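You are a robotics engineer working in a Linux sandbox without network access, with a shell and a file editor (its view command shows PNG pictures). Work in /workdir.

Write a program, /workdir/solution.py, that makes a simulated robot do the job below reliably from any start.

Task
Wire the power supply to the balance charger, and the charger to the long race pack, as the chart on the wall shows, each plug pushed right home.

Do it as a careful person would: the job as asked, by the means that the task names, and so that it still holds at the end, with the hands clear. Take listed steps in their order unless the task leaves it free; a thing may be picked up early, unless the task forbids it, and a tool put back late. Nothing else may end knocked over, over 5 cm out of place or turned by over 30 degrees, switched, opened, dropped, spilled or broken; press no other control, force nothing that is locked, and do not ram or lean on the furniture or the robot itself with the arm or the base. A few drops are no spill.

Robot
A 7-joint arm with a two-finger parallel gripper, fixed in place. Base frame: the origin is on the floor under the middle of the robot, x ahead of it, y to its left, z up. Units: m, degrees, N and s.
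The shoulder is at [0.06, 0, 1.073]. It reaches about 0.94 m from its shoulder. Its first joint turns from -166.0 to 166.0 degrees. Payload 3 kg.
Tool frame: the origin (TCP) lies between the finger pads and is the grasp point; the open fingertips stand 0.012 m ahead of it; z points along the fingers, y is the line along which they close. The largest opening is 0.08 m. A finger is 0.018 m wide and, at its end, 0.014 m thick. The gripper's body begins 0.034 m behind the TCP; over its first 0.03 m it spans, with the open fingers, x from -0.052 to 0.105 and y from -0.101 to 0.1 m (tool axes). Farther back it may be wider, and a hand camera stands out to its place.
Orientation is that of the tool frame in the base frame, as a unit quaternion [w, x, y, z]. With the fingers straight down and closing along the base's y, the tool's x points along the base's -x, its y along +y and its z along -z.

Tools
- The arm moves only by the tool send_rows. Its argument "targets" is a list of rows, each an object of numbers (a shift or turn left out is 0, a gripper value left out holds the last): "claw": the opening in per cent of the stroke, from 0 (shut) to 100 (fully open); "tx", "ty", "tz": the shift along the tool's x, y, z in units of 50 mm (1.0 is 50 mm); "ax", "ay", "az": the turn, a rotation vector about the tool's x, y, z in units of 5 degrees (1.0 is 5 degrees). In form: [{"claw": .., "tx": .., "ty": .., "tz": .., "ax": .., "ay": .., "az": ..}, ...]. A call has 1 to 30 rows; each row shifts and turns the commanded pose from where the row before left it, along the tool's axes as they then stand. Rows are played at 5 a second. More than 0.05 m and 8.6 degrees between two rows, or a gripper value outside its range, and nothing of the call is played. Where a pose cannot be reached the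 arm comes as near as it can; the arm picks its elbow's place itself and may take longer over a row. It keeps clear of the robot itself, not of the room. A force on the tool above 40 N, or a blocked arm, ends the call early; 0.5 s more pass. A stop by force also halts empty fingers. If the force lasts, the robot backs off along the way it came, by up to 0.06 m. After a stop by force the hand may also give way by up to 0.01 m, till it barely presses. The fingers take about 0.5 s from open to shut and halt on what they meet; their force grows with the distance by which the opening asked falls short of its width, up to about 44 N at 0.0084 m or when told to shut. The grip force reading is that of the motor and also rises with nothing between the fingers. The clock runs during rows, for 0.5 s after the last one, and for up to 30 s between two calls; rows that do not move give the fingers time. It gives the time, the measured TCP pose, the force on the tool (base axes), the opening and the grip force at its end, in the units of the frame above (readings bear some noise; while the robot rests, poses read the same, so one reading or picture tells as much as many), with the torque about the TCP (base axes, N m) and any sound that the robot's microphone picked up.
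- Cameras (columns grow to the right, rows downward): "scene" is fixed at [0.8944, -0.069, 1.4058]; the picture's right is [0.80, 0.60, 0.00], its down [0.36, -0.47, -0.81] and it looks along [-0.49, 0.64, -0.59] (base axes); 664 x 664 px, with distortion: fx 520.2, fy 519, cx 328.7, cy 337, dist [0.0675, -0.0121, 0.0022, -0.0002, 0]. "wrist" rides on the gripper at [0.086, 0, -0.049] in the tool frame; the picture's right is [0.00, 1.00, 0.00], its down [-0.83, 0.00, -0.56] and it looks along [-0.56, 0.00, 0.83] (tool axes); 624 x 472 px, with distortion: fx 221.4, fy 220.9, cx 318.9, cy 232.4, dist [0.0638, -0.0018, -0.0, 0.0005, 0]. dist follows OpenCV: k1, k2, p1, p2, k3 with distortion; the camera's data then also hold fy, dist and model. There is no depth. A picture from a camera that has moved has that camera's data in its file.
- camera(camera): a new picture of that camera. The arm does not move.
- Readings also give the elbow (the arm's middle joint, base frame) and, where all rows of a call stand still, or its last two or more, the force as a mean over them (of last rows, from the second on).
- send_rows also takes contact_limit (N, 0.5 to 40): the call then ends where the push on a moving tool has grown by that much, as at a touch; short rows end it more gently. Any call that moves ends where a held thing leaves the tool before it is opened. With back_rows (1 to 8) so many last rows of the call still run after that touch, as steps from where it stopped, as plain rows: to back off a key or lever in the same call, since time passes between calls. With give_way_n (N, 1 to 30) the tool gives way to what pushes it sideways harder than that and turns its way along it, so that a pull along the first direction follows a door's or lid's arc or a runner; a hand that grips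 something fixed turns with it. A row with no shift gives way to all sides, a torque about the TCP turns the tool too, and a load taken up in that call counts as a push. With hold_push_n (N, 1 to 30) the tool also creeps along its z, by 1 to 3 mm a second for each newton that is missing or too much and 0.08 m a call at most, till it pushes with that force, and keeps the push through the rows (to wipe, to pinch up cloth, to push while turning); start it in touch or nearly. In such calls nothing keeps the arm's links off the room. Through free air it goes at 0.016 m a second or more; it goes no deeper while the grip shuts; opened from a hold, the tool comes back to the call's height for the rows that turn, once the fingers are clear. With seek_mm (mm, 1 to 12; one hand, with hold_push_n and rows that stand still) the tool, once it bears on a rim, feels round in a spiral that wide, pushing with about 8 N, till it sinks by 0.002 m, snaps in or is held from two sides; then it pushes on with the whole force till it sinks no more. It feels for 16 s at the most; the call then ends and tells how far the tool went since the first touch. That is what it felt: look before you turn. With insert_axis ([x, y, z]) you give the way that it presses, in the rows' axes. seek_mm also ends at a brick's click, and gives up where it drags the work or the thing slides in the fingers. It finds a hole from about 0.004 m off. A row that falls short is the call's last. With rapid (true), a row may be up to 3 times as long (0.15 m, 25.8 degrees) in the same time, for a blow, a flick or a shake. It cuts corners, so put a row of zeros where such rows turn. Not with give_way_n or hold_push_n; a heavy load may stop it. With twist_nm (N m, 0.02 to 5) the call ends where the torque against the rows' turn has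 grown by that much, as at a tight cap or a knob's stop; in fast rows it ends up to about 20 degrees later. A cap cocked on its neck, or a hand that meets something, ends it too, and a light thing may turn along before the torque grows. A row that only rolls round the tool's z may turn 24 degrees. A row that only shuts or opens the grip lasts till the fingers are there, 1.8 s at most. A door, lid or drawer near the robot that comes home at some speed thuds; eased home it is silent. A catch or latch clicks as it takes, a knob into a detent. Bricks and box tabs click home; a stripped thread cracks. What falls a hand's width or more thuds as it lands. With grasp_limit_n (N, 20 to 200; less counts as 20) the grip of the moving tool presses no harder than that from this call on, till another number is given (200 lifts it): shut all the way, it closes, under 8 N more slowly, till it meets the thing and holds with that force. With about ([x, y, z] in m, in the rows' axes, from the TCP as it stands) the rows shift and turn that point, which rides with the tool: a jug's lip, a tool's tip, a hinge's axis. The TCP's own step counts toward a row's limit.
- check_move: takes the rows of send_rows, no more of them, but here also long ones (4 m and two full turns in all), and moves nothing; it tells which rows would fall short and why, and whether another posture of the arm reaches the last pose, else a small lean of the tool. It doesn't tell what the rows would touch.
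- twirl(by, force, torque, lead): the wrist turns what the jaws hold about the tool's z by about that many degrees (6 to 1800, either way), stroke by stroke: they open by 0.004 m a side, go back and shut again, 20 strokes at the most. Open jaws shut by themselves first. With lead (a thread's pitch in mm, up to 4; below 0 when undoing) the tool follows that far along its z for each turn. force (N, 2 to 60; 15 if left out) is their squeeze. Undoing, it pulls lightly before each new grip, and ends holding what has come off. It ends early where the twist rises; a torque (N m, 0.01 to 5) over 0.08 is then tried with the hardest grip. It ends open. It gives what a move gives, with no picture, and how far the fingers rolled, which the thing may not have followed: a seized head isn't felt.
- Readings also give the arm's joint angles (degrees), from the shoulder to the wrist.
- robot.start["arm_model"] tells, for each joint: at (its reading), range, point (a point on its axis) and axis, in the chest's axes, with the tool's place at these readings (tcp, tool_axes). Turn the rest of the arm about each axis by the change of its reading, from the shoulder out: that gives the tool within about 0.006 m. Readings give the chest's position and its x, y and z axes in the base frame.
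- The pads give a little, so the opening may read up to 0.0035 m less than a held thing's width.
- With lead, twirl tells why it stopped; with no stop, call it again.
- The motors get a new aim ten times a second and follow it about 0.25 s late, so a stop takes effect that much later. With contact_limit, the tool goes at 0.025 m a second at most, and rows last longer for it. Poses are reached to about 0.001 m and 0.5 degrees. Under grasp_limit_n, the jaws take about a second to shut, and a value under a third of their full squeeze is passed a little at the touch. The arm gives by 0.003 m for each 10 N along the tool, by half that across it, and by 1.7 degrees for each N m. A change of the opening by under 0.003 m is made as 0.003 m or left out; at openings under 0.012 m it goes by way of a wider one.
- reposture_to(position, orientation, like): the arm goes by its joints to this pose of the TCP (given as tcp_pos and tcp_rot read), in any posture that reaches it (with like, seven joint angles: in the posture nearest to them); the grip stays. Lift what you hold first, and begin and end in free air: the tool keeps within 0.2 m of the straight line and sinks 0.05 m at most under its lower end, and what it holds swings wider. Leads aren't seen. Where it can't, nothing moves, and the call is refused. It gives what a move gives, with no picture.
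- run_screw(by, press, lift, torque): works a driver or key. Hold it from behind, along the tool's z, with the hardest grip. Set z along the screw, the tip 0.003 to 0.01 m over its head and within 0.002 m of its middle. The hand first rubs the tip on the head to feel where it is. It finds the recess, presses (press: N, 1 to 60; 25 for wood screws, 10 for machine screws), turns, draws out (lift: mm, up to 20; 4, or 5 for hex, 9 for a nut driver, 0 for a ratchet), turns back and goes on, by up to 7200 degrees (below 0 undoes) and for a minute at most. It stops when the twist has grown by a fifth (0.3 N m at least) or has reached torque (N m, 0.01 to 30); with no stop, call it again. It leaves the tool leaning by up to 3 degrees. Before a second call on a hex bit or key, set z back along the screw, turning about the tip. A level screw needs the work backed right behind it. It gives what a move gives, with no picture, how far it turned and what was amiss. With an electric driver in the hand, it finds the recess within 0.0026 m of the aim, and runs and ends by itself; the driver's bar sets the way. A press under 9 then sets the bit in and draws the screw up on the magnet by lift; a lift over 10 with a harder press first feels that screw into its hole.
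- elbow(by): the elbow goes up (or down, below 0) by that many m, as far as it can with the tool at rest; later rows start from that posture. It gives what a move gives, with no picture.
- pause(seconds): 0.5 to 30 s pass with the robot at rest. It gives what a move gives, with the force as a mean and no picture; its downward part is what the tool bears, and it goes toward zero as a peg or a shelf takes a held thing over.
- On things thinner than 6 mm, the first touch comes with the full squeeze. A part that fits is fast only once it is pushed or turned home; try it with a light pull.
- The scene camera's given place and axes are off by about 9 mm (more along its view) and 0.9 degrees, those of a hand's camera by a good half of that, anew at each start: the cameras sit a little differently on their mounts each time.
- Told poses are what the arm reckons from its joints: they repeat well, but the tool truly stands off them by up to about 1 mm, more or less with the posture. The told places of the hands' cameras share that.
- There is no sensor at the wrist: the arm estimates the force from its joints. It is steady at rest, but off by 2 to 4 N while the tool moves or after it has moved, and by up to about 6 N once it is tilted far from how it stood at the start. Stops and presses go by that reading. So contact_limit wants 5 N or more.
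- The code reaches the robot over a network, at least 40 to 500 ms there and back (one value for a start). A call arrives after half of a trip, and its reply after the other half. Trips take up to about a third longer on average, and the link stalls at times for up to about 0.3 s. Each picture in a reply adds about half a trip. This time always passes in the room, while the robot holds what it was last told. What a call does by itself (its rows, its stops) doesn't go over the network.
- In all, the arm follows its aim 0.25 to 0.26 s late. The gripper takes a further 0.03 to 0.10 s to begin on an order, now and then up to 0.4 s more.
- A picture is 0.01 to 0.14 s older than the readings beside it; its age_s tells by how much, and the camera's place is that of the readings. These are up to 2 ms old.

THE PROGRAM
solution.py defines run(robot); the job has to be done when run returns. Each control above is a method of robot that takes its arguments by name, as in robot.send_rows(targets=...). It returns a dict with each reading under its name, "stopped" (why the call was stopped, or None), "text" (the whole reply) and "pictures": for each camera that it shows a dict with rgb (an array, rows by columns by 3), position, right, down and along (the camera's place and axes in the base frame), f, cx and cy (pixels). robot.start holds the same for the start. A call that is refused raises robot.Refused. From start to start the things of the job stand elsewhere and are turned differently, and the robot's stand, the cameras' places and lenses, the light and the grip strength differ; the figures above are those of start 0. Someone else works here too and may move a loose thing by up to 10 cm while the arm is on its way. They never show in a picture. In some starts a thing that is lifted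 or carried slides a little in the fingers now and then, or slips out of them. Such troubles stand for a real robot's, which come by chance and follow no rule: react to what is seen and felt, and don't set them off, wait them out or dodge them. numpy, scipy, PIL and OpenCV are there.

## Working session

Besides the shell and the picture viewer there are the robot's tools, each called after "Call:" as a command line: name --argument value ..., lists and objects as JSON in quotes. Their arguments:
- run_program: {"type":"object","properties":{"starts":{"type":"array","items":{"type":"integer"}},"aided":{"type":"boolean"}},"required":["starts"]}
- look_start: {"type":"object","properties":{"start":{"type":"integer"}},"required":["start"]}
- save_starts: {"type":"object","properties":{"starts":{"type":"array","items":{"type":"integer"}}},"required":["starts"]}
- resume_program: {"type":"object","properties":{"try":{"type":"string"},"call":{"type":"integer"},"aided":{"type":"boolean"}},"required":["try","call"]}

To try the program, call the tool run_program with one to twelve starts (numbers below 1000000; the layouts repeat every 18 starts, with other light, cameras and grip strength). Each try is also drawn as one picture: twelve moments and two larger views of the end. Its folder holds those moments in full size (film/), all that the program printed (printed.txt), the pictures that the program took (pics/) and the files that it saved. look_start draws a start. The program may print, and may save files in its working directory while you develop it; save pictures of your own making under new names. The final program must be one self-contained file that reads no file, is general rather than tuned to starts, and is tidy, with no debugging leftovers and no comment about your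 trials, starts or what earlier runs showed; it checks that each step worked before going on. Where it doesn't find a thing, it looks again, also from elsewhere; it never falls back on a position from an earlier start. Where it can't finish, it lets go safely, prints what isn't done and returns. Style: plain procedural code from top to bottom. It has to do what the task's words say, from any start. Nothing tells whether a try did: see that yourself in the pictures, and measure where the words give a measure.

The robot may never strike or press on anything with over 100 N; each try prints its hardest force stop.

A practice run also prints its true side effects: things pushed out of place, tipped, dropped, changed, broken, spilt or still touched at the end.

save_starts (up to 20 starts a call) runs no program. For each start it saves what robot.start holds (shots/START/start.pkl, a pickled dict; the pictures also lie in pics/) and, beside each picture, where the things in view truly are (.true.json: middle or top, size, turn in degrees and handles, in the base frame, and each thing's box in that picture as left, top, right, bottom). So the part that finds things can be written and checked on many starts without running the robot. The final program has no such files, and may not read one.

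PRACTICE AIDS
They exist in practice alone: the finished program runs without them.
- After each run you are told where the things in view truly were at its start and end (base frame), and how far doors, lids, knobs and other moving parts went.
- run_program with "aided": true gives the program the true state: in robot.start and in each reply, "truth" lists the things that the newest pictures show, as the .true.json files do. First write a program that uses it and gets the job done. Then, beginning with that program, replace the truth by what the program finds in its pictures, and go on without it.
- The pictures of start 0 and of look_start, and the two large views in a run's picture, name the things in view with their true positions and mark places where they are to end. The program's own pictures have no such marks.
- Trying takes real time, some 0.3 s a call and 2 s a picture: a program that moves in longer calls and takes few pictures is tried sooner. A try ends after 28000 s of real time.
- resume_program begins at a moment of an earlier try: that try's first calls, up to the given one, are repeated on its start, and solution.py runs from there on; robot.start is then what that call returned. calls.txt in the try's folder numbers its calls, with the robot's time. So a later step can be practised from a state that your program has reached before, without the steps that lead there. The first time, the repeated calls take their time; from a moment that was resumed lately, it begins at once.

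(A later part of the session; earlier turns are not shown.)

View /workdir/my/z.png

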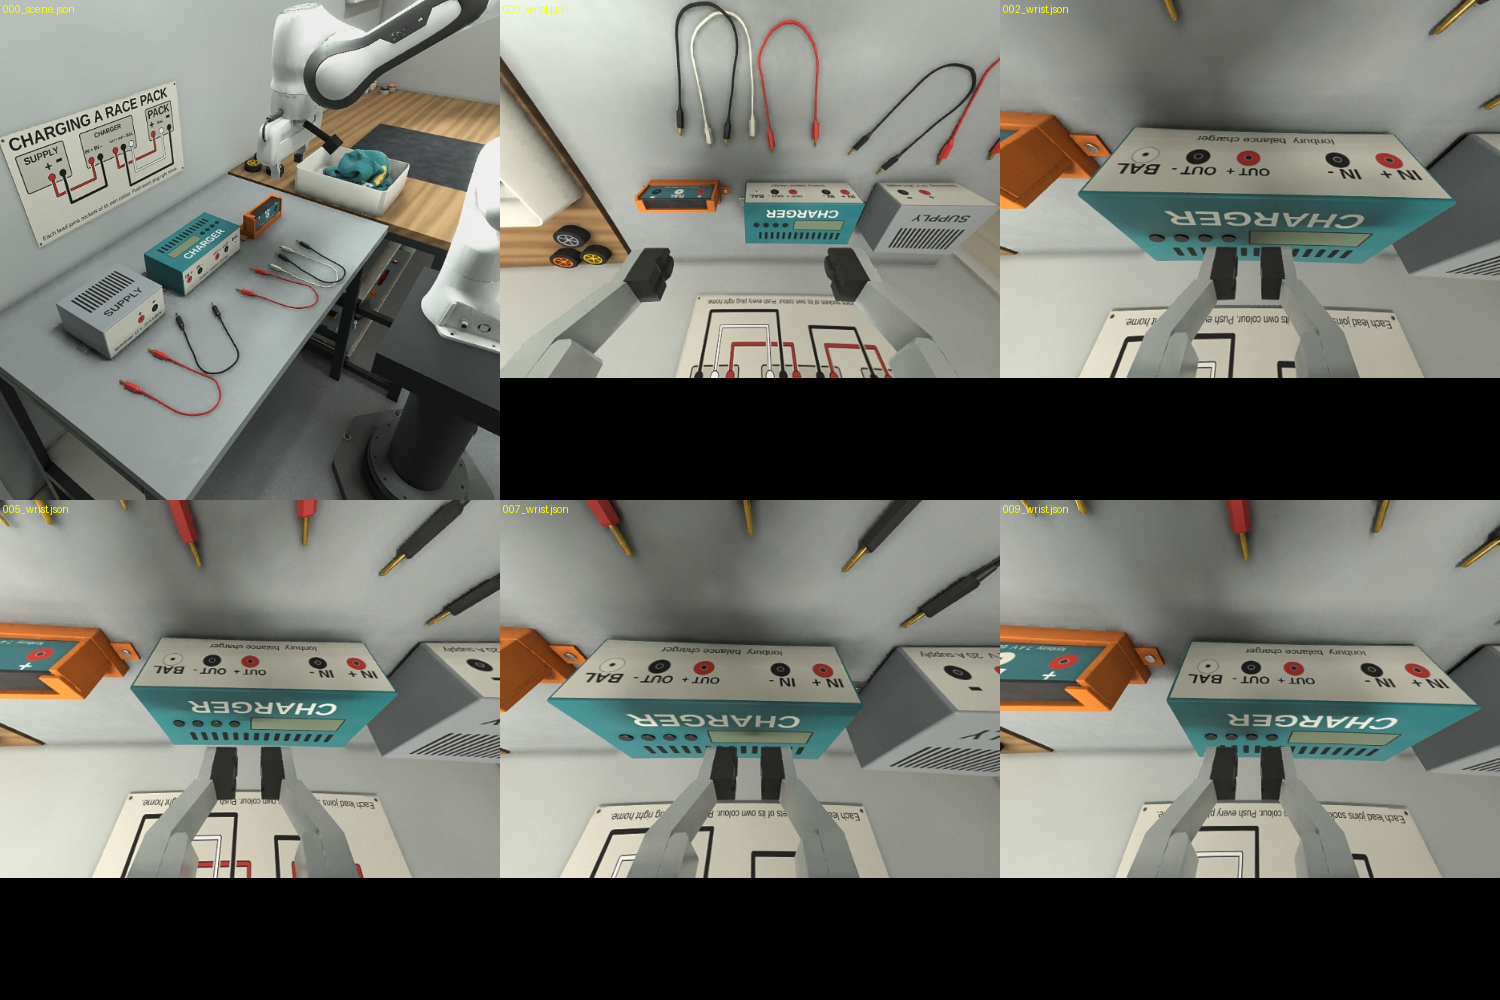

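```bash
cd /workdir; ls; wc -l src/*; cat src/a_base.py
```

```text
my
pics
runs
shots
solution.py
src
start0
  263 src/a_base.py
  182 src/b_survey.py
  280 src/c_map.py
  339 src/d_plan.py
  275 src/e_act.py
   93 src/x_aided.py
   93 src/x_dev.py
   31 src/y_fault.py
 1556 total
"""Wire the supply to the charger, and the charger to the pack, as the wall chart shows.

The hand camera measures the ten sockets and, with them, its own mounting. Before every move the
program maps the five leads anew. It drags a lead aside where one is in the way; else it takes the
plug that is due, looks at how it sits in the fingers, and pushes it into its socket until it snaps
home. Lengths are in m and angles in radians, unless other units are named.
"""
from contextlib import suppress
from itertools import combinations, permutations
from types import SimpleNamespace

import cv2
import numpy as np
from scipy import ndimage
from scipy.optimize import least_squares
from scipy.spatial import cKDTree
from scipy.spatial.transform import Rotation

UP = np.array([0.0, 0.0, 1.0])
SHOULDER = np.array([0.06, 0.0, 1.073])
WRIST_LENGTH = 0.207
WRIST_REACH = (0.27, 0.787)
BENCH_GUESS = 0.75
BENCH_DEPTH = 0.29
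SOCKET_HEIGHT = 0.042
SOCKET_RADIUS = 0.009

# Along each face, from its first socket to the right: the sockets, and the ends of the housing.
# "beside" is roughly how far that first socket lies from the charger's.
DEVICES = {
    "charger": dict(sockets={"IN +": (0.0, "red"), "IN -": (0.038, "black"), "OUT +": (0.106, "red"),
                             "OUT -": (0.144, "black"), "BAL": (0.182, "white")},
                    ends=(-0.021, 0.206), height=0.078, proud=0.0, beside=0.0),
    "supply": dict(sockets={"+": (0.0, "red"), "-": (0.040, "black")},
                   ends=(-0.088, 0.069), height=0.084, proud=0.0, beside=-0.153),
    "pack": dict(sockets={"+": (0.0, "red"), "BAL": (0.045, "white"), "-": (0.090, "black")},
                 ends=(-0.032, 0.122), height=0.072, proud=0.006, beside=0.297),
}

# Places of the hand camera for the survey: along the faces, before them, height, swing and tilt in degrees.
SURVEY_VIEWS = ((0.37, 0.14, 0.17, -30, -15), (0.40, 0.10, 0.17, 80, 0), (0.34, 0.09, 0.13, 25, 30),
                (0.21, 0.10, 0.17, 85, 0), (0.14, 0.12, 0.17, -25, -15), (0.07, 0.12, 0.12, 10, 30),
                (0.02, 0.10, 0.17, -80, 0), (-0.09, 0.09, 0.15, -30, 25), (-0.19, 0.10, 0.17, -75, 0),
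                (-0.15, 0.12, 0.17, 30, -12))

# The leads. A plug's pose is (x, y, z of its nose, where the pin begins; yaw; pitch).
COLOURS = ("red", "black", "white")
PIN_LENGTH = {"red": 0.015, "black": 0.015, "white": 0.009}
PLUG_LENGTH = 0.036
PLUG_AXIS = 0.0055
CABLE_LENGTHS = (0.305, 0.35)
CABLE_STEP = 0.007
NODES = 23
GRIP_NODES = (1, NODES - 2)
SLIDE_STEPS = 16

# The map of the bench, in the bench's frame.
MAP_CORNER = np.array([-0.39, -0.555, -0.005])
MAP_CELL = np.array([0.0015, 0.0015, 0.0035])
MAP_SHAPE = (310, 630, 24)
MAP_VIEWS = ((-0.13, 0.20), (-0.25, 0.21), (-0.25, 0.06), (-0.13, 0.00), (-0.25, -0.10), (-0.13, -0.17),
             (-0.25, -0.27), (-0.13, -0.36), (-0.25, -0.43))

# The wiring of the chart, in two stages: the sockets that each lead joins, the left one first.
STAGES = (((("supply", "+"), ("charger", "IN +")), (("supply", "-"), ("charger", "IN -"))),
          ((("charger", "OUT +"), ("pack", "+")), (("charger", "BAL"), ("pack", "BAL")),
           (("charger", "OUT -"), ("pack", "-"))))
LINKS = STAGES[0] + STAGES[1]

# Handling: the tilt of the fingers, heights of the tool point, where the hand may work and where plugs should lie.
TILT = np.radians(8)
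GRIP_HEIGHT = 0.0145
CARRY_HEIGHT = 0.074
DRAG_LIFT = 0.012
CLEAR_HEIGHT = 0.115
WORK_AREA = np.array([(-0.34, -0.50), (-0.04, 0.31)])
PLUG_AREA = np.array([(-0.23, -0.50), (-0.055, 0.31)])
BENCH_RIGHT_END = -0.575
PARKING_PLACE = np.array([-0.13, -0.12, 0.33])

# The drags that are weighed, in whole or in part: length; direction and turn of the hand in degrees.
DRAG_WAYS = [(0.16, angle, 0) for angle in range(0, 360, 15)] \
    + [(0.08, angle, turn) for angle in range(0, 360, 30) for turn in (-90, 90)]


class GiveUp(Exception):
    """The job cannot be carried on safely."""


# ---------------------------------------------------------------- geometry

def heading(angle):
    return np.array([np.cos(angle), np.sin(angle), 0.0])


def wrap(angle):
    return (angle + np.pi) % (2 * np.pi) - np.pi


def ramp(value, low, high):
    """0 at low, 1 at high, and straight in between."""
    return np.clip((value - low) / (high - low), 0, 1)


def respaced(line, count):
    """The line of points, or each of several, with count points instead."""
    size = line.shape[-2]
    return np.maximum(1 - abs(np.linspace(0, size - 1, count)[:, None] - np.arange(size)), 0) @ line


def rectangle_gap(along, across, back, front, half_width):
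    """Distance from a rectangle in the plan; negative inside it."""
    along, across = np.maximum(back - along, along - front), abs(across) - half_width
    return np.hypot(np.maximum(along, 0), np.maximum(across, 0)) + np.minimum(np.maximum(along, across), 0)


def hand_axes(yaw, tilt=TILT):
    """Tool axes with the fingers down, the camera behind them and the tips tilted forward by tilt."""
    level = np.column_stack([-heading(yaw), heading(yaw + np.pi / 2), -UP])
    return level @ Rotation.from_rotvec([0, -tilt, 0]).as_matrix()


# ---------------------------------------------------------------- moving

def tool_pose(job):
    """The measured pose of the tool in job.frame, the frame that all poses and views are kept in."""
    w, x, y, z = job.reading["tcp_rot"]
    origin, axes = job.frame
    return (job.reading["tcp_pos"] - origin) @ axes, axes.T @ Rotation.from_quat([x, y, z, w]).as_matrix()


def from_shoulder(job, places):
    """The level offsets of these places from the shoulder."""
    return (places + (job.frame[0] - SHOULDER) @ job.frame[1]) * (1, 1, 0)


def rows_between(start, end, step, turn=np.radians(8)):
    """Rows that lead straight from one pose (position, axes) to another."""
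    (p0, r0), (p1, r1) = start, end
    spin = Rotation.from_matrix(r0.T @ r1).as_rotvec()
    count = max(1, int(np.ceil(max(np.linalg.norm(p1 - p0) / step, np.linalg.norm(spin) / turn))))
    rows = []
    for i in range(count):
        axes = r0 @ Rotation.from_rotvec(spin * i / count).as_matrix()
        values = np.r_[axes.T @ (p1 - p0) / 0.05, np.degrees(spin) / 5] / count
        rows.append(dict(zip(("tx", "ty", "tz", "ax", "ay", "az"), map(float, values))))
    return rows


def listen(job, reply):
    """Count the snaps of plugs that go home, and note the pop of one that comes out."""
    sounds = " ".join(line for line in reply["text"].split("\n") if line.startswith("heard"))
    job.snaps += "snap" in sounds
    if "pop" in sounds:
        job.popped, job.felt = True, set()
    return reply


def send(job, rows, **limits):
    """Play rows; False if a force ended them early or the arm fell short."""
    for i in range(0, len(rows), 30):
        job.reading = listen(job, job.robot.send_rows(targets=rows[i:i + 30], **limits))
        if job.reading["stopped"] or "out of reach" in job.reading["text"]:
            job.aim = tool_pose(job)
            return False
    return True


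def travel(job, poses, step=0.04, opening=None, **limits):
    """Move through the poses and come to rest. False if the last one was not reached."""
    rows = []
    for start, end in zip([job.aim] + poses[:-1], poses):
        rows += rows_between(start, end, step)
    if opening is not None:
        rows[0]["claw"] = float(100 * opening / 0.08)
    if not send(job, rows + [dict(tx=0.0)], **limits):
        return False
    reached = np.linalg.norm(tool_pose(job)[0] - poses[-1][0]) < 0.004
    job.aim = poses[-1] if reached else tool_pose(job)
    return reached


def move(job, position, axes=None, **options):
    return travel(job, [(np.array(position, float), job.aim[1] if axes is None else axes)], **options)


def untwist(job):
    """Bring the raised arm back to its usual posture if the wrist has turned over, as it may close to the stand."""
    origin, axes = job.frame
    orientation = np.roll(Rotation.from_matrix(axes @ hand_axes(0)).as_quat(), 1).tolist()
    for x, z in ((-0.13, 0.26), (-0.17, 0.22), (-0.10, 0.32), (-0.15, 0.36), (-0.12, 0.2), (-0.2, 0.3)):
        joints = job.reading["joint angles"]
        if abs(joints[4]) < 60 and joints[5] > 0:
            return
        place = origin + axes @ (x, job.aim[0][1], z)
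        azimuth, yaw = np.degrees([np.arctan2(place[1], place[0]), np.arctan2(axes[1, 0], axes[0, 0])])
        with suppress(job.robot.Refused):
            job.reading = listen(job, job.robot.reposture_to(position=place.tolist(), orientation=orientation,
                                                             like=[azimuth, -20, 0, 150, 0, 45, azimuth - yaw]))
            job.aim = tool_pose(job)


def set_opening(job, opening):
    send(job, [dict(claw=float(100 * opening / 0.08)), dict(tx=0.0), dict(tx=0.0)])
    return job.reading["grip_width"]


# ---------------------------------------------------------------- cameras

def as_view(picture):
    return SimpleNamespace(
        rgb=np.asarray(picture["rgb"]), position=np.array(picture["position"], float),
        axes=np.column_stack([picture["right"], picture["down"], picture["along"]]),
        focal=np.array([picture["f"], picture.get("fy", picture["f"])], float),
        centre=np.array([picture["cx"], picture["cy"]], float),
        dist=np.array(picture.get("dist", np.zeros(5)), float))


def remounted(view, mount):
    """The view with the camera shifted by mount[:3] and turned by mount[3:] in its own axes."""
    return SimpleNamespace(**{**vars(view), "position": view.position + view.axes @ mount[:3],
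                              "axes": view.axes @ Rotation.from_rotvec(mount[3:]).as_matrix()})


def take_picture(job, camera="wrist"):
    view = as_view(listen(job, job.robot.camera(camera=camera))["pictures"][camera])
    origin, axes = job.frame
    view.position, view.axes = (view.position - origin) @ axes, axes.T @ view.axes
    return view


def project(view, points):
    """Pixels of points; those behind the camera or far outside its field land off the picture."""
    local = (points - view.position) @ view.axes
    depth = np.maximum(local[..., 2], 1e-6)
    x, y = np.clip(local[..., 0] / depth, -2.5, 2.5), np.clip(local[..., 1] / depth, -2.5, 2.5)
    k1, k2, p1, p2, k3 = view.dist
    r2 = x * x + y * y
    bounded = np.minimum(r2, 4.0)
    gain = 1 + bounded * (k1 + bounded * (k2 + bounded * k3))
    bent = np.stack([x * gain + 2 * p1 * x * y + p2 * (r2 + 2 * x * x),
                     y * gain + 2 * p2 * x * y + p1 * (r2 + 2 * y * y)], -1)
    return np.where(local[..., 2:] > 1e-3, bent * view.focal + view.centre, -1000.0)


def sample(image, pixels, outside=0):
    pixels = pixels.astype(np.float32)
    return cv2.remap(image, pixels[..., 0], pixels[..., 1], cv2.INTER_LINEAR, borderValue=(outside,) * 4)


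def plane_grid(origin, along_columns, along_rows, columns, rows):
    i, j = np.meshgrid(np.arange(columns), np.arange(rows))
    return origin + i[..., None] * along_columns + j[..., None] * along_rows


def camera_pose(job, place, yaw, tilt):
    """The tool pose that puts the hand camera at place, or as near to it as the arm reaches."""
    axes = hand_axes(yaw, tilt)
    position = place - axes @ np.array([0.086, 0.0, -0.049])
    wrist = from_shoulder(job, position - WRIST_LENGTH * axes[:, 2])
    return position - wrist * max(1 - WRIST_REACH[1] / np.linalg.norm(wrist), 0), axes
```

```bash
cd /workdir; cat src/b_survey.py
```

```text
# ---------------------------------------------------------------- finding the sockets

def spot_charger(view):
    """The charger's first socket and its facing, from the olive display in its teal top; or None."""
    cell = 0.002
    grid = plane_grid(np.array([-1.1, -1.1, BENCH_GUESS + DEVICES["charger"]["height"]]),
                      np.array([cell, 0, 0]), np.array([0, cell, 0]), 1100, 1100)
    red, green, blue = np.moveaxis(sample(view.rgb, project(view, grid)).astype(np.float32), -1, 0)
    teal = (np.minimum(green, blue) - red > 0.22 * (green + red) + 4).astype(np.uint8)
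    contours, family = cv2.findContours(teal, cv2.RETR_CCOMP, cv2.CHAIN_APPROX_NONE)
    best, least = None, 0.6
    for contour, (_, _, _, parent) in zip(contours, family[0] if contours else []):
        if parent < 0 or len(contour) < 40 or cv2.contourArea(contours[parent]) * cell ** 2 < 0.015:
            continue
        inside = cv2.drawContours(np.zeros_like(teal), [contour], 0, 1, -1) > 0
        points = grid[inside][:, :2]
        spread, axes = np.linalg.eigh(np.cov(points.T))
        short, long = np.sqrt(12 * spread)
        misfit = abs(np.log(long / 0.083)) + abs(np.log(short / 0.030)) \
            + abs(np.log(len(points) * cell ** 2 / (long * short)))
        if misfit < least and np.median(green[inside]) > 1.03 * np.median(blue[inside]):
            middle = np.append(points.mean(0), BENCH_GUESS + SOCKET_HEIGHT)
            inward = axes[:, 0] * np.sign(axes[:, 0] @ middle[:2])
            yaw = np.arctan2(inward[1], inward[0])
            best, least = (middle - 0.057 * heading(yaw) + 0.056 * heading(yaw + np.pi / 2), yaw), misfit
    return best


def locate_charger(job):
    """Try the first pictures, then look round with the hand camera from where the hand stands."""
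    for camera in ("scene", "wrist"):
        found = spot_charger(as_view(job.robot.start["pictures"][camera]))
        if found:
            return found
    position = job.aim[0]
    first = np.arctan2(position[1], position[0])
    for swing in np.radians([0, -35, -70, -35, 0, 35]):
        move(job, 0.47 * heading(first + swing) + (BENCH_GUESS + 0.35) * UP, hand_axes(first + swing, 0), opening=0.08)
        for camera in ("scene", "wrist"):
            found = spot_charger(take_picture(job, camera))
            if found:
                return found
    raise GiveUp("the charger was not found")


def socket_place(face, offset):
    """face is (x, y, z of the first socket, yaw of the way in)."""
    return face[:3] + offset * heading(face[3] - np.pi / 2)


def socket_match(view, middle, yaw, colour, half_width, half_height, cell):
    """How well each point of a patch of the face round middle looks like a socket, and the points."""
    margin = round((0.0065 if colour == "white" else SOCKET_RADIUS + 0.002) / cell)
    radius = np.hypot(*np.mgrid[-margin:margin + 1, -margin:margin + 1]) * cell
    hole, collar, rim = (np.clip((radius - r) / max(0.0008, 2 * cell) + 0.5, 0, 1)
                         for r in (0.002, 0.0029, SOCKET_RADIUS))
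    pattern = {"red": collar - rim, "black": rim + 0.3 * (hole - collar), "white": hole}[colour]
    columns, rows = round(half_width / cell) + margin, round(half_height / cell) + margin
    right, down = cell * heading(yaw - np.pi / 2), -cell * UP
    grid = plane_grid(middle - columns * right - rows * down, right, down, 2 * columns + 1, 2 * rows + 1)
    patch = sample(view.rgb.astype(np.float32), project(view, grid))
    channel = patch[..., 0] - patch[..., 1] if colour == "red" else patch[..., 1]
    score = cv2.matchTemplate(np.ascontiguousarray(channel), pattern.astype(np.float32), cv2.TM_CCOEFF_NORMED)
    redness = cv2.blur((patch[..., 0] - patch[..., 1]) / (patch[..., 0] + patch[..., 1] + 1), (margin, margin))
    inner = (slice(margin, -margin),) * 2
    return np.where((redness[inner] > 0.2) == (colour == "red"), score, 0), grid[inner]


def spot_face(view, name, guess):
    """The face whose red and black sockets are spaced as this device's, near guess; or None."""
    sockets = [s for s in DEVICES[name]["sockets"].values() if s[1] != "white"]
    span = sockets[-1][0]
    found = {}
    for colour in ("red", "black"):
        score, grid = socket_match(view, socket_place(guess, span / 2), guess[3], colour,
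                                   span / 2 + 0.06, 0.035, 0.0007)
        peaks = (score > 0.55) & (score == ndimage.maximum_filter(score, 13))
        rays = grid[peaks] - view.position
        found[colour] = view.position + rays * (guess[2] - view.position[2]) / rays[:, 2:], score[peaks]
    best, most = None, 0.0
    for first in found["red"][0]:
        for last in found["black"][0]:
            yaw = np.arctan2(*(last - first)[1::-1]) + np.pi / 2
            scale = np.linalg.norm(last - first) / span
            if abs(scale - 1) > 0.2 or abs(wrap(yaw - guess[3])) > np.radians(25):
                continue
            face = np.append(first, guess[3] + wrap(yaw - guess[3]))
            scores = [found[colour][1][np.linalg.norm(found[colour][0] - socket_place(face, offset * scale), axis=1)
                                       < 0.005].max(initial=0) for offset, colour in sockets]
            if min(scores) > 0 and sum(scores) > most:
                best, most = face, sum(scores)
    return best


def socket_pixel(view, place, yaw, colour, reach):
    """The pixel of the socket's middle, sought within reach of place; None if it is not clearly seen."""
    score, grid = socket_match(view, place, yaw, colour, reach, reach, 0.00025)
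    j, i = np.unravel_index(score.argmax(), score.shape)
    if score[j, i] < 0.8 or not (0 < j < len(score) - 1 and 0 < i < len(score) - 1):
        return None
    middle = grid[j, i].copy()
    for before, after, stride in ((score[j, i - 1], score[j, i + 1], grid[j, i + 1] - grid[j, i]),
                                  (score[j - 1, i], score[j + 1, i], grid[j + 1, i] - grid[j, i])):
        middle += stride * 0.5 * (before - after) / (before - 2 * score[j, i] + after - 1e-9)
    return project(view, middle)


def adjust(job, views, reach):
    """Fit the faces and the camera's mounting to the sockets seen. Gives the good sightings per device."""
    names = list(job.faces)
    sightings = []
    for view in views:
        seen = remounted(view, job.mount)
        for name, face in job.faces.items():
            for offset, colour in DEVICES[name]["sockets"].values():
                place = socket_place(face, offset)
                distance = np.linalg.norm(place - seen.position)
                if distance < 0.28 and (place - seen.position) @ heading(face[3]) > 0.4 * distance:
                    pixel = socket_pixel(seen, place, face[3], colour, reach)
                    if pixel is not None:
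                        sightings.append((name, view, offset, pixel))
    start = np.concatenate([job.mount] + [job.faces[name] for name in names])

    def misfit(values):
        faces = dict(zip(names, values[6:].reshape(-1, 4)))
        pixels = [project(remounted(view, values[:6]), socket_place(faces[name], offset)) - pixel
                  for name, view, offset, pixel in sightings]
        return np.concatenate(pixels + [values[:3] * 40, values[3:6] * 20, values[6:] - start[6:],
                                        np.diff(values[8::4]) * 1000, np.diff(values[9::4]) * 100])

    fit = least_squares(misfit, start, loss="soft_l1", f_scale=0.6, x_scale=0.002)
    job.mount = fit.x[:6]
    job.faces = dict(zip(names, fit.x[6:].reshape(-1, 4)))
    errors = np.linalg.norm(fit.fun[:2 * len(sightings)].reshape(-1, 2), axis=1)
    return {name: sum(s[0] == name and error < 1.5 for s, error in zip(sightings, errors)) for name in names}


def view_face(job, face, along, before, height, swing, tilt):
    """A picture from a place given relative to a face's first socket; swing and tilt in degrees."""
    place = socket_place(face, along) - before * heading(face[3]) + (height - SOCKET_HEIGHT) * UP
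    position, axes = camera_pose(job, place, face[3] + np.radians(swing), np.radians(tilt))
    above = np.append(position[:2], max(position[2], job.aim[0][2]))
    travel(job, [(above, axes), (position, axes)], opening=0.012)
    return take_picture(job)


def survey(job):
    """Measure the faces and how the hand camera sits, and change to the bench's frame.

    That frame lies on the bench under the charger's first socket, with x into the sockets.
    """
    guess = np.append(*locate_charger(job))
    views = []
    for name, device in DEVICES.items():
        if name != "charger":
            guess = np.append(socket_place(job.faces["charger"], device["beside"]), job.faces["charger"][3])
        middle = max(offset for offset, _ in device["sockets"].values()) / 2
        for shift, before, height in ((0, 0.13, 0.15), (0, 0.16, 0.18), (-0.04, 0.15, 0.16), (0.04, 0.15, 0.16)):
            near = np.append(socket_place(guess, shift), guess[3])
            view = view_face(job, near, middle, before, height, 0, 15)
            face = spot_face(remounted(view, job.mount), name, near)
            if face is not None:
                break
        else:
            raise GiveUp(f"the sockets of the {name} were not found")
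        job.faces[name] = face
        views.append(view)
        adjust(job, views, 0.006)
    for higher in (0.0, 0.02):
        for along, before, height, swing, tilt in SURVEY_VIEWS:
            views.append(view_face(job, job.faces["charger"], along, before, height + higher, swing, tilt))
            adjust(job, views, 0.01)
        counts = adjust(job, views, 0.003)
        if all(counts[name] >= 2.5 * len(device["sockets"]) for name, device in DEVICES.items()):
            break
    else:
        raise GiveUp("the sockets could not be measured")
    first = job.faces["charger"]
    origin, axes = first[:3] - SOCKET_HEIGHT * UP, Rotation.from_rotvec(first[3] * UP).as_matrix()
    job.frame = origin, axes
    job.aim = (job.aim[0] - origin) @ axes, axes.T @ job.aim[1]
    job.faces = {name: np.append((face[:3] - origin) @ axes, face[3] - first[3]) for name, face in job.faces.items()}
```

```bash
cd /workdir; cat src/c_map.py
```

```text
# ---------------------------------------------------------------- mapping the leads

def hand_mask(view, tool, opening):
    """1 where the hand hides the picture."""
    mask = np.zeros(view.rgb.shape[:2], np.uint8)
    half = opening / 2
    outlines = [[(x, y, z) for x in (-0.011, 0.011) for y, z in
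                 ((half + 0.016, 0.014), (-half - 0.016, 0.014), (half + 0.034, -0.036), (-half - 0.034, -0.036))],
                [(x, y, -0.032) for x in (-0.036, 0.034) for y in np.linspace(-0.11, 0.11, 9)]]
    for outline in outlines:
        pixels = project(view, tool[0] + np.array(outline) @ tool[1].T)
        cv2.fillConvexPoly(mask, cv2.convexHull(np.vstack([pixels, pixels + (0, 400)]).astype(np.int32)), 1)
    return mask


def colour_scores(view, window):
    """Per pixel, how much it looks like red, black or white lead, or like a pin, against its surroundings."""
    rgb = cv2.GaussianBlur(view.rgb, (0, 0), 0.5)
    around = cv2.medianBlur(rgb, window) + np.float32(6)
    grey = np.median(around[::4, ::4][:len(around) // 8].reshape(-1, 3), axis=0)
    lift = np.log((rgb + np.float32(6)) / around)
    red, green, blue = np.moveaxis(np.log(rgb * (grey.mean() / grey) + 20), -1, 0)
    redness, yellowness = red - green, green - blue
    plain = ramp(np.maximum(redness, yellowness), 0.3, 0.18)
    dark = ramp(-lift[..., 1], 0.25, 0.75)
    return np.dstack([ramp(redness - 1.2 * np.maximum(yellowness, 0), 0.2, 0.5),
                      np.minimum(ndimage.grey_closing(dark, 7), 3 * dark) * plain,
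                      ramp(lift[..., 0] + 0.5 * (lift[..., 0] - lift[..., 2]), 0.06, 0.2) * plain,
                      ramp(yellowness, 0.1, 0.32) * ramp(redness - yellowness, 0.1, -0.1)]).astype(np.float32)


def build_map(job, views):
    """For every cell above the bench, how well all views agree on each colour of lead, and on a pin."""
    columns, rows, layers = MAP_SHAPE
    total = np.full((layers, rows, columns, 4), 0.3 * np.log(0.2), np.float32)
    weight = np.full_like(total, 0.3)
    x, y = (MAP_CORNER[i] + MAP_CELL[i] * np.arange(MAP_SHAPE[i], dtype=np.float32) for i in (0, 1))
    for view in views:
        scores = colour_scores(view, 2 * int(4.5 / view.position[2]) + 1)
        hidden = np.dstack([np.delete(scores[..., :3], i, -1).max(-1) for i in range(3)] + [0 * view.hidden])
        trust = ((1 - 0.8 * hidden) * (1 - view.hidden[..., None])).astype(np.float32)
        matrix = np.array([[view.focal[0], 0, view.centre[0]], [0, view.focal[1], view.centre[1]], [0, 0, 1]])
        images = [cv2.undistort(image, matrix, view.dist) for image in (trust * np.log(0.06 + scores), trust)]
        near = np.minimum(1, 0.07 / ((x - view.position[0]) ** 2 + (y[:, None] - view.position[1]) ** 2
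                                     + view.position[2] ** 2))[..., None].astype(np.float32) ** 2
        for k in range(layers):
            corner = MAP_CORNER + k * MAP_CELL[2] * UP - view.position
            warp = matrix @ view.axes.T @ np.column_stack([np.diag(MAP_CELL)[:, :2], corner])
            for target, image in zip((total, weight), images):
                target[k] += near * cv2.warpPerspective(image, warp, (columns, rows),
                                                        flags=cv2.INTER_LINEAR | cv2.WARP_INVERSE_MAP)
    volume = np.exp(np.divide(total, weight, out=total), out=total)
    for front, right, left, _ in device_boxes(job):
        volume[:, np.searchsorted(y, right):np.searchsorted(y, left), np.searchsorted(x, front):] = 0
    return dict(zip(COLOURS + ("pin",), volume.transpose(3, 2, 1, 0)))


def device_boxes(job):
    """Each housing as (x of its front, y of its right end, y of its left end, height)."""
    return [(job.faces[name][0] - device["proud"], job.faces[name][1] - device["ends"][1],
             job.faces[name][1] - device["ends"][0], device["height"]) for name, device in DEVICES.items()]


def map_values(volume, points):
    cells = np.moveaxis((points - MAP_CORNER) / MAP_CELL, -1, 0)
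    return ndimage.map_coordinates(volume, cells, order=1, cval=0.15)


def pointing(yaw, pitch):
    return np.stack([np.cos(yaw) * np.cos(pitch), np.sin(yaw) * np.cos(pitch), np.sin(pitch)], -1)


def plug_points(poses, along, across):
    """Points of a lattice, given in mm, on each of the plug poses."""
    along, across = (0.001 * grid.reshape(-1, 1) for grid in np.meshgrid(along, across))
    yaw, pitch = poses[..., 3, None], poses[..., 4, None]
    return poses[..., None, :3] + along * pointing(yaw, pitch) + across * pointing(yaw + np.pi / 2, 0 * yaw)


def plug_score(volumes, colour, poses):
    """About 1 where a pose fits the body, the pin and the first bit of cable of a loose plug."""
    def mean(name, along, across):
        return map_values(volumes[name], plug_points(poses, along, across)).mean(-1)

    pin = np.linspace(2, 1000 * PIN_LENGTH[colour] - 2, 5)
    body = np.linspace(-25, -1.5, 7)
    brass = mean("pin", pin, [0]) - mean("pin", pin, [-5, 5])
    return (0.5 * (mean(colour, body, [-4, 0, 4]) - 0.7 * mean(colour, body[1:], [-9, 9]))
            + 0.15 * (mean(colour, [-1.5], [-3, 0, 3]) - mean(colour, [2.5, 5], [-3, 0, 3]))
            + 0.15 * (mean(colour, [-32, -36, -40], [0]) - mean(colour, [-36, -40], [-7, 7]))
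            + 0.3 * brass - 0.2 * ramp(brass, 0.15, 0)
            - 2.0 * abs(poses[..., 2] - PLUG_AXIS) - 0.15 * abs(poses[..., 4]))


def fit_plug(volumes, colour, pose):
    """The best pose near this one, and its score."""
    steps = np.stack(np.meshgrid(*[[0, -1, 1]] * 5), -1).reshape(-1, 5) * (0.002, 0.002, 0.002, 0.08, 0.08)
    for scale in (1, 1, 0.7, 0.5, 0.35, 0.25, 0.15):
        poses = pose + scale * steps
        scores = plug_score(volumes, colour, poses)
        pose = poses[scores.argmax()]
    return pose, scores.max()


def find_plugs(volumes, colour):
    """Poses and scores of what may be loose plugs, the best first."""
    yaw, ahead = (grid.ravel() for grid in np.meshgrid(np.radians(np.arange(0, 360, 10)), np.arange(3, 28, 4) / 1000))
    guesses = []
    for layer, count in ((3, 40), (5, 16), (7, 12), (9, 12), (11, 12)):
        thick = ndimage.uniform_filter(volumes[colour][..., layer], 7)
        thick[ndimage.maximum_filter(volumes["pin"][..., layer], 41) < 0.25] *= 0.7
        cells = np.argwhere((thick > 0.35) & (thick == ndimage.maximum_filter(thick, 9)))
        for i, j in cells[np.argsort(-thick[tuple(cells.T)])[:count]]:
            noses = MAP_CORNER + MAP_CELL * (i, j, layer) + ahead[:, None] * pointing(yaw, 0 * yaw)
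            poses = np.column_stack([noses, yaw, 0 * yaw])
            scores = plug_score(volumes, colour, poses)
            guesses.append((poses[scores.argmax()], scores.max()))
    fits = [fit_plug(volumes, colour, pose) for pose, _ in sorted(guesses, key=lambda guess: -guess[1])[:24]]
    plugs = []
    for pose, score in sorted(fits, key=lambda fit: -fit[1]):
        middles = [plug_points(other, [-15], [0])[0] for other in [pose] + [plug[0] for plug in plugs]]
        if all(np.linalg.norm(middles[0] - other) > 0.011 for other in middles[1:]):
            plugs.append((pose, score))
    return plugs


def trace_cable(volume, pose, others):
    """Follow the cable out of a plug by beam search. Gives (cost, points) of the best way to each other plug."""
    bend, dip = (grid.ravel() for grid in np.meshgrid(np.radians([0, -7, 7, -15, 15, -28, 28]),
                                                      np.radians([0, -10, 10])))
    rears = np.array([plug_points(other, [-1000 * PLUG_LENGTH], [0])[0] for other in others])
    points = plug_points(pose, [-1000 * PLUG_LENGTH], [0])
    yaw, pitch, cost = np.array([pose[3] + np.pi]), np.array([-pose[4]]), np.zeros(1)
    history = [(points, None)]
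    ways = [(np.inf, None)] * len(others)
    shortest, longest = CABLE_LENGTHS
    for step in range(1, round(longest / CABLE_STEP) + 1):
        parent = np.repeat(np.arange(len(cost)), len(bend))
        yaw, pitch = (yaw[:, None] + bend).ravel(), np.clip(0.9 * pitch[:, None] + dip, -1.1, 1.1).ravel()
        points = points[parent] + CABLE_STEP * pointing(yaw, pitch)
        points[:, 2] = np.maximum(points[:, 2], np.where(points[:, 0] > -BENCH_DEPTH, 0.002, -0.005))
        side = 0.006 * pointing(yaw + np.pi / 2, 0 * yaw)
        ridge = map_values(volume, points) - 0.25 * sum(map_values(volume, points + n * side) for n in (-1, 1))
        cost = (cost[:, None] + 1.5 * bend ** 2 + 2.0 * dip ** 2).ravel() + 1 - np.sqrt(np.clip(ridge, 0, 1)) \
            + 2.0 * abs(points[:, 2])
        gaps = np.linalg.norm(points[:, None] - rears, axis=2)
        length = step * CABLE_STEP
        order = np.argsort(cost + 100 * np.maximum(gaps.min(1) + length - longest, 0))[:4000]
        cells = np.round(np.column_stack([points[order] / (0.002, 0.002, 0.003), yaw[order] / 0.2]))
        keep = order[np.sort(np.unique(cells @ (1e9, 1e6, 1e3, 1), return_index=True)[1])[:500]]
        points, yaw, pitch, cost, gaps = points[keep], yaw[keep], pitch[keep], cost[keep], gaps[keep]
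        history.append((points, parent[keep]))
        if length < shortest:
            continue
        if cost.min() > min(way[0] for way in ways) + 6:
            break
        for n, other in enumerate(others):
            totals = cost + (gaps[:, n] / 0.005) ** 2 + 2 * wrap(yaw - other[3]) ** 2
            index, way = totals.argmin(), []
            if totals[index] < ways[n][0]:
                for layer, parents in history[::-1]:
                    way.append(layer[index])
                    index = 0 if parents is None else parents[index]
                ways[n] = totals.min(), np.array(way[::-1])
    return ways


def socket_colour(socket):
    return DEVICES[socket[0]]["sockets"][socket[1]][1]


def seated_pose(job, socket):
    """The pose of a plug that is home in this socket."""
    return np.append(socket_place(job.faces[socket[0]], DEVICES[socket[0]]["sockets"][socket[1]][0]), (0, 0))


def join_ends(volume, ends, count):
    """The likeliest count leads between these plugs that leave no seated plug out; or none."""
    lost = [(np.inf, None)] * len(ends)
    ways = [trace_cable(volume, end.pose, [other.pose for other in ends if other is not end])
            if n < 2 * count or end.score > 0.4 else lost for n, end in enumerate(ends)]
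    leads = []
    for i, j in combinations(range(len(ends)), 2):
        (there, forth), (back, reverse) = ways[i][j - 1], ways[j][i]
        cost = min(there, back) + 25 * (max(0.55 - ends[i].score, 0) + max(0.55 - ends[j].score, 0))
        sockets = ends[i].socket, ends[j].socket
        if sockets in LINKS or cost < 40 and None in sockets:
            leads.append(SimpleNamespace(ends=[ends[i], ends[j]], cost=cost,
                                         cable=forth if there < back else reverse[::-1]))
    seated = {id(end) for end in ends if end.socket}
    sets = [(chosen, {id(end) for lead in chosen for end in lead.ends}) for chosen in combinations(leads, count)]
    return list(min((chosen for chosen, used in sets if len(used) == 2 * count and used >= seated),
                    key=lambda chosen: sum(lead.cost for lead in chosen), default=[]))


def find_leads(job, volumes, colour):
    """The leads of one colour, each with the link that it serves; free ones take the links from left to right."""
    leads, ends, links, taken = [], [], [], []
    for link in (link for link in LINKS if socket_colour(link[0]) == colour):
        seated = [SimpleNamespace(pose=seated_pose(job, socket), socket=socket, score=0.6)
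                  for socket in link if socket in job.seated]
        taken += [plug_points(end.pose, [-15], [0]) for end in seated]
        if len(seated) == 2:
            leads += join_ends(volumes[colour], seated, 1)
        else:
            ends += seated
            links.append(link)
    if links:
        loose = [SimpleNamespace(pose=pose, socket=None, score=score) for pose, score in find_plugs(volumes, colour)
                 if score > 0.25 and all(np.linalg.norm(plug_points(pose, [-15], [0]) - at) > 0.018 for at in taken)]
        ends = (ends + loose)[:2 * len(links) + 2]
        leads += join_ends(volumes[colour], ends, len(links)) if len(ends) >= 2 * len(links) else []
    unbegun = [link for link in links if job.seated.isdisjoint(link)]
    for lead in sorted(leads, key=lambda lead: -lead.cable[:, 1].mean()):
        lead.colour, socket = colour, lead.ends[0].socket
        lead.link = next(link for link in LINKS if socket in link) if socket else unbegun.pop(0)
    return leads


def lead_line(lead, index=0):
    """The lead as points from the nose of this plug to the nose of the other."""
    first, last = (plug_points(end.pose, -np.arange(0, 35, 7), [0]) for end in lead.ends)
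    line = np.vstack([first, lead.cable, last[::-1]])
    return line[::-1] if index else line


def lies_under(volumes, lead, other):
    """Whether the other lead passes over this one: at some crossing it is the higher and the better seen."""
    own, theirs = respaced(lead_line(lead), 400), respaced(lead_line(other), 400)
    gaps, nearest = cKDTree(theirs[:, :2]).query(own[:, :2])
    crossings, count = ndimage.label(gaps < 0.002)
    seen, better = (values / np.median(values) for values in
                    (map_values(volumes[lead.colour], own), map_values(volumes[other.colour], theirs)))
    excess = (theirs[nearest, 2] - own[:, 2]) / 0.012 + better[nearest] - seen
    return any(excess[crossings == n + 1].mean() > 0 for n in range(count))


def hand_view(job):
    """A picture of the hand camera, with its true mounting and with what the hand hides marked."""
    view = remounted(take_picture(job), job.mount)
    view.hidden = hand_mask(view, tool_pose(job), job.reading["grip_width"])
    return view


def look_over_bench(job, shift):
    """Take pictures from all the map's views, moved by shift, and build the map from them."""
    places = [np.append(place, 0) + shift for place in MAP_VIEWS]
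    views = []
    for place in places if job.aim[0][1] > -0.1 else places[::-1]:
        for _ in range(2):
            untwist(job)
            if move(job, *camera_pose(job, place, 0, np.radians(-15)), opening=0.012):
                break
        views.append(hand_view(job))
    return build_map(job, views)


def map_leads(job):
    """Find all five leads, looking again from other places if one is missing.

    A seated plug that the map shows only faintly is felt for, the more readily after a pop.
    """
    for shift in ((0, 0, 0.22), (-0.02, -0.05, 0.20), (0.03, 0.04, 0.25), (0, 0, 0.18), (-0.04, 0.02, 0.23)):
        volumes = look_over_bench(job, shift)
        bodies = {socket: plug_points(seated_pose(job, socket), range(-34, -13, 4), [0]) for socket in job.seated}
        faint = [socket for socket in sorted(job.seated - job.felt)
                 if map_values(volumes[socket_colour(socket)], bodies[socket]).mean() < (0.5 if job.popped else 0.2)]
        job.popped = False
        for socket in faint:
            feel_for_plug(job, socket)
        leads = [] if faint else [lead for colour in COLOURS for lead in find_leads(job, volumes, colour)]
        if len(leads) == len(LINKS):
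            for lead in leads:
                lead.under = {other.link for other in leads if other is not lead and lies_under(volumes, lead, other)}
            for lead in leads:
                lead.hooked = {other.link for other in leads if other.link in lead.under and lead.link in other.under}
            return leads
    raise GiveUp("not all leads were found")
```

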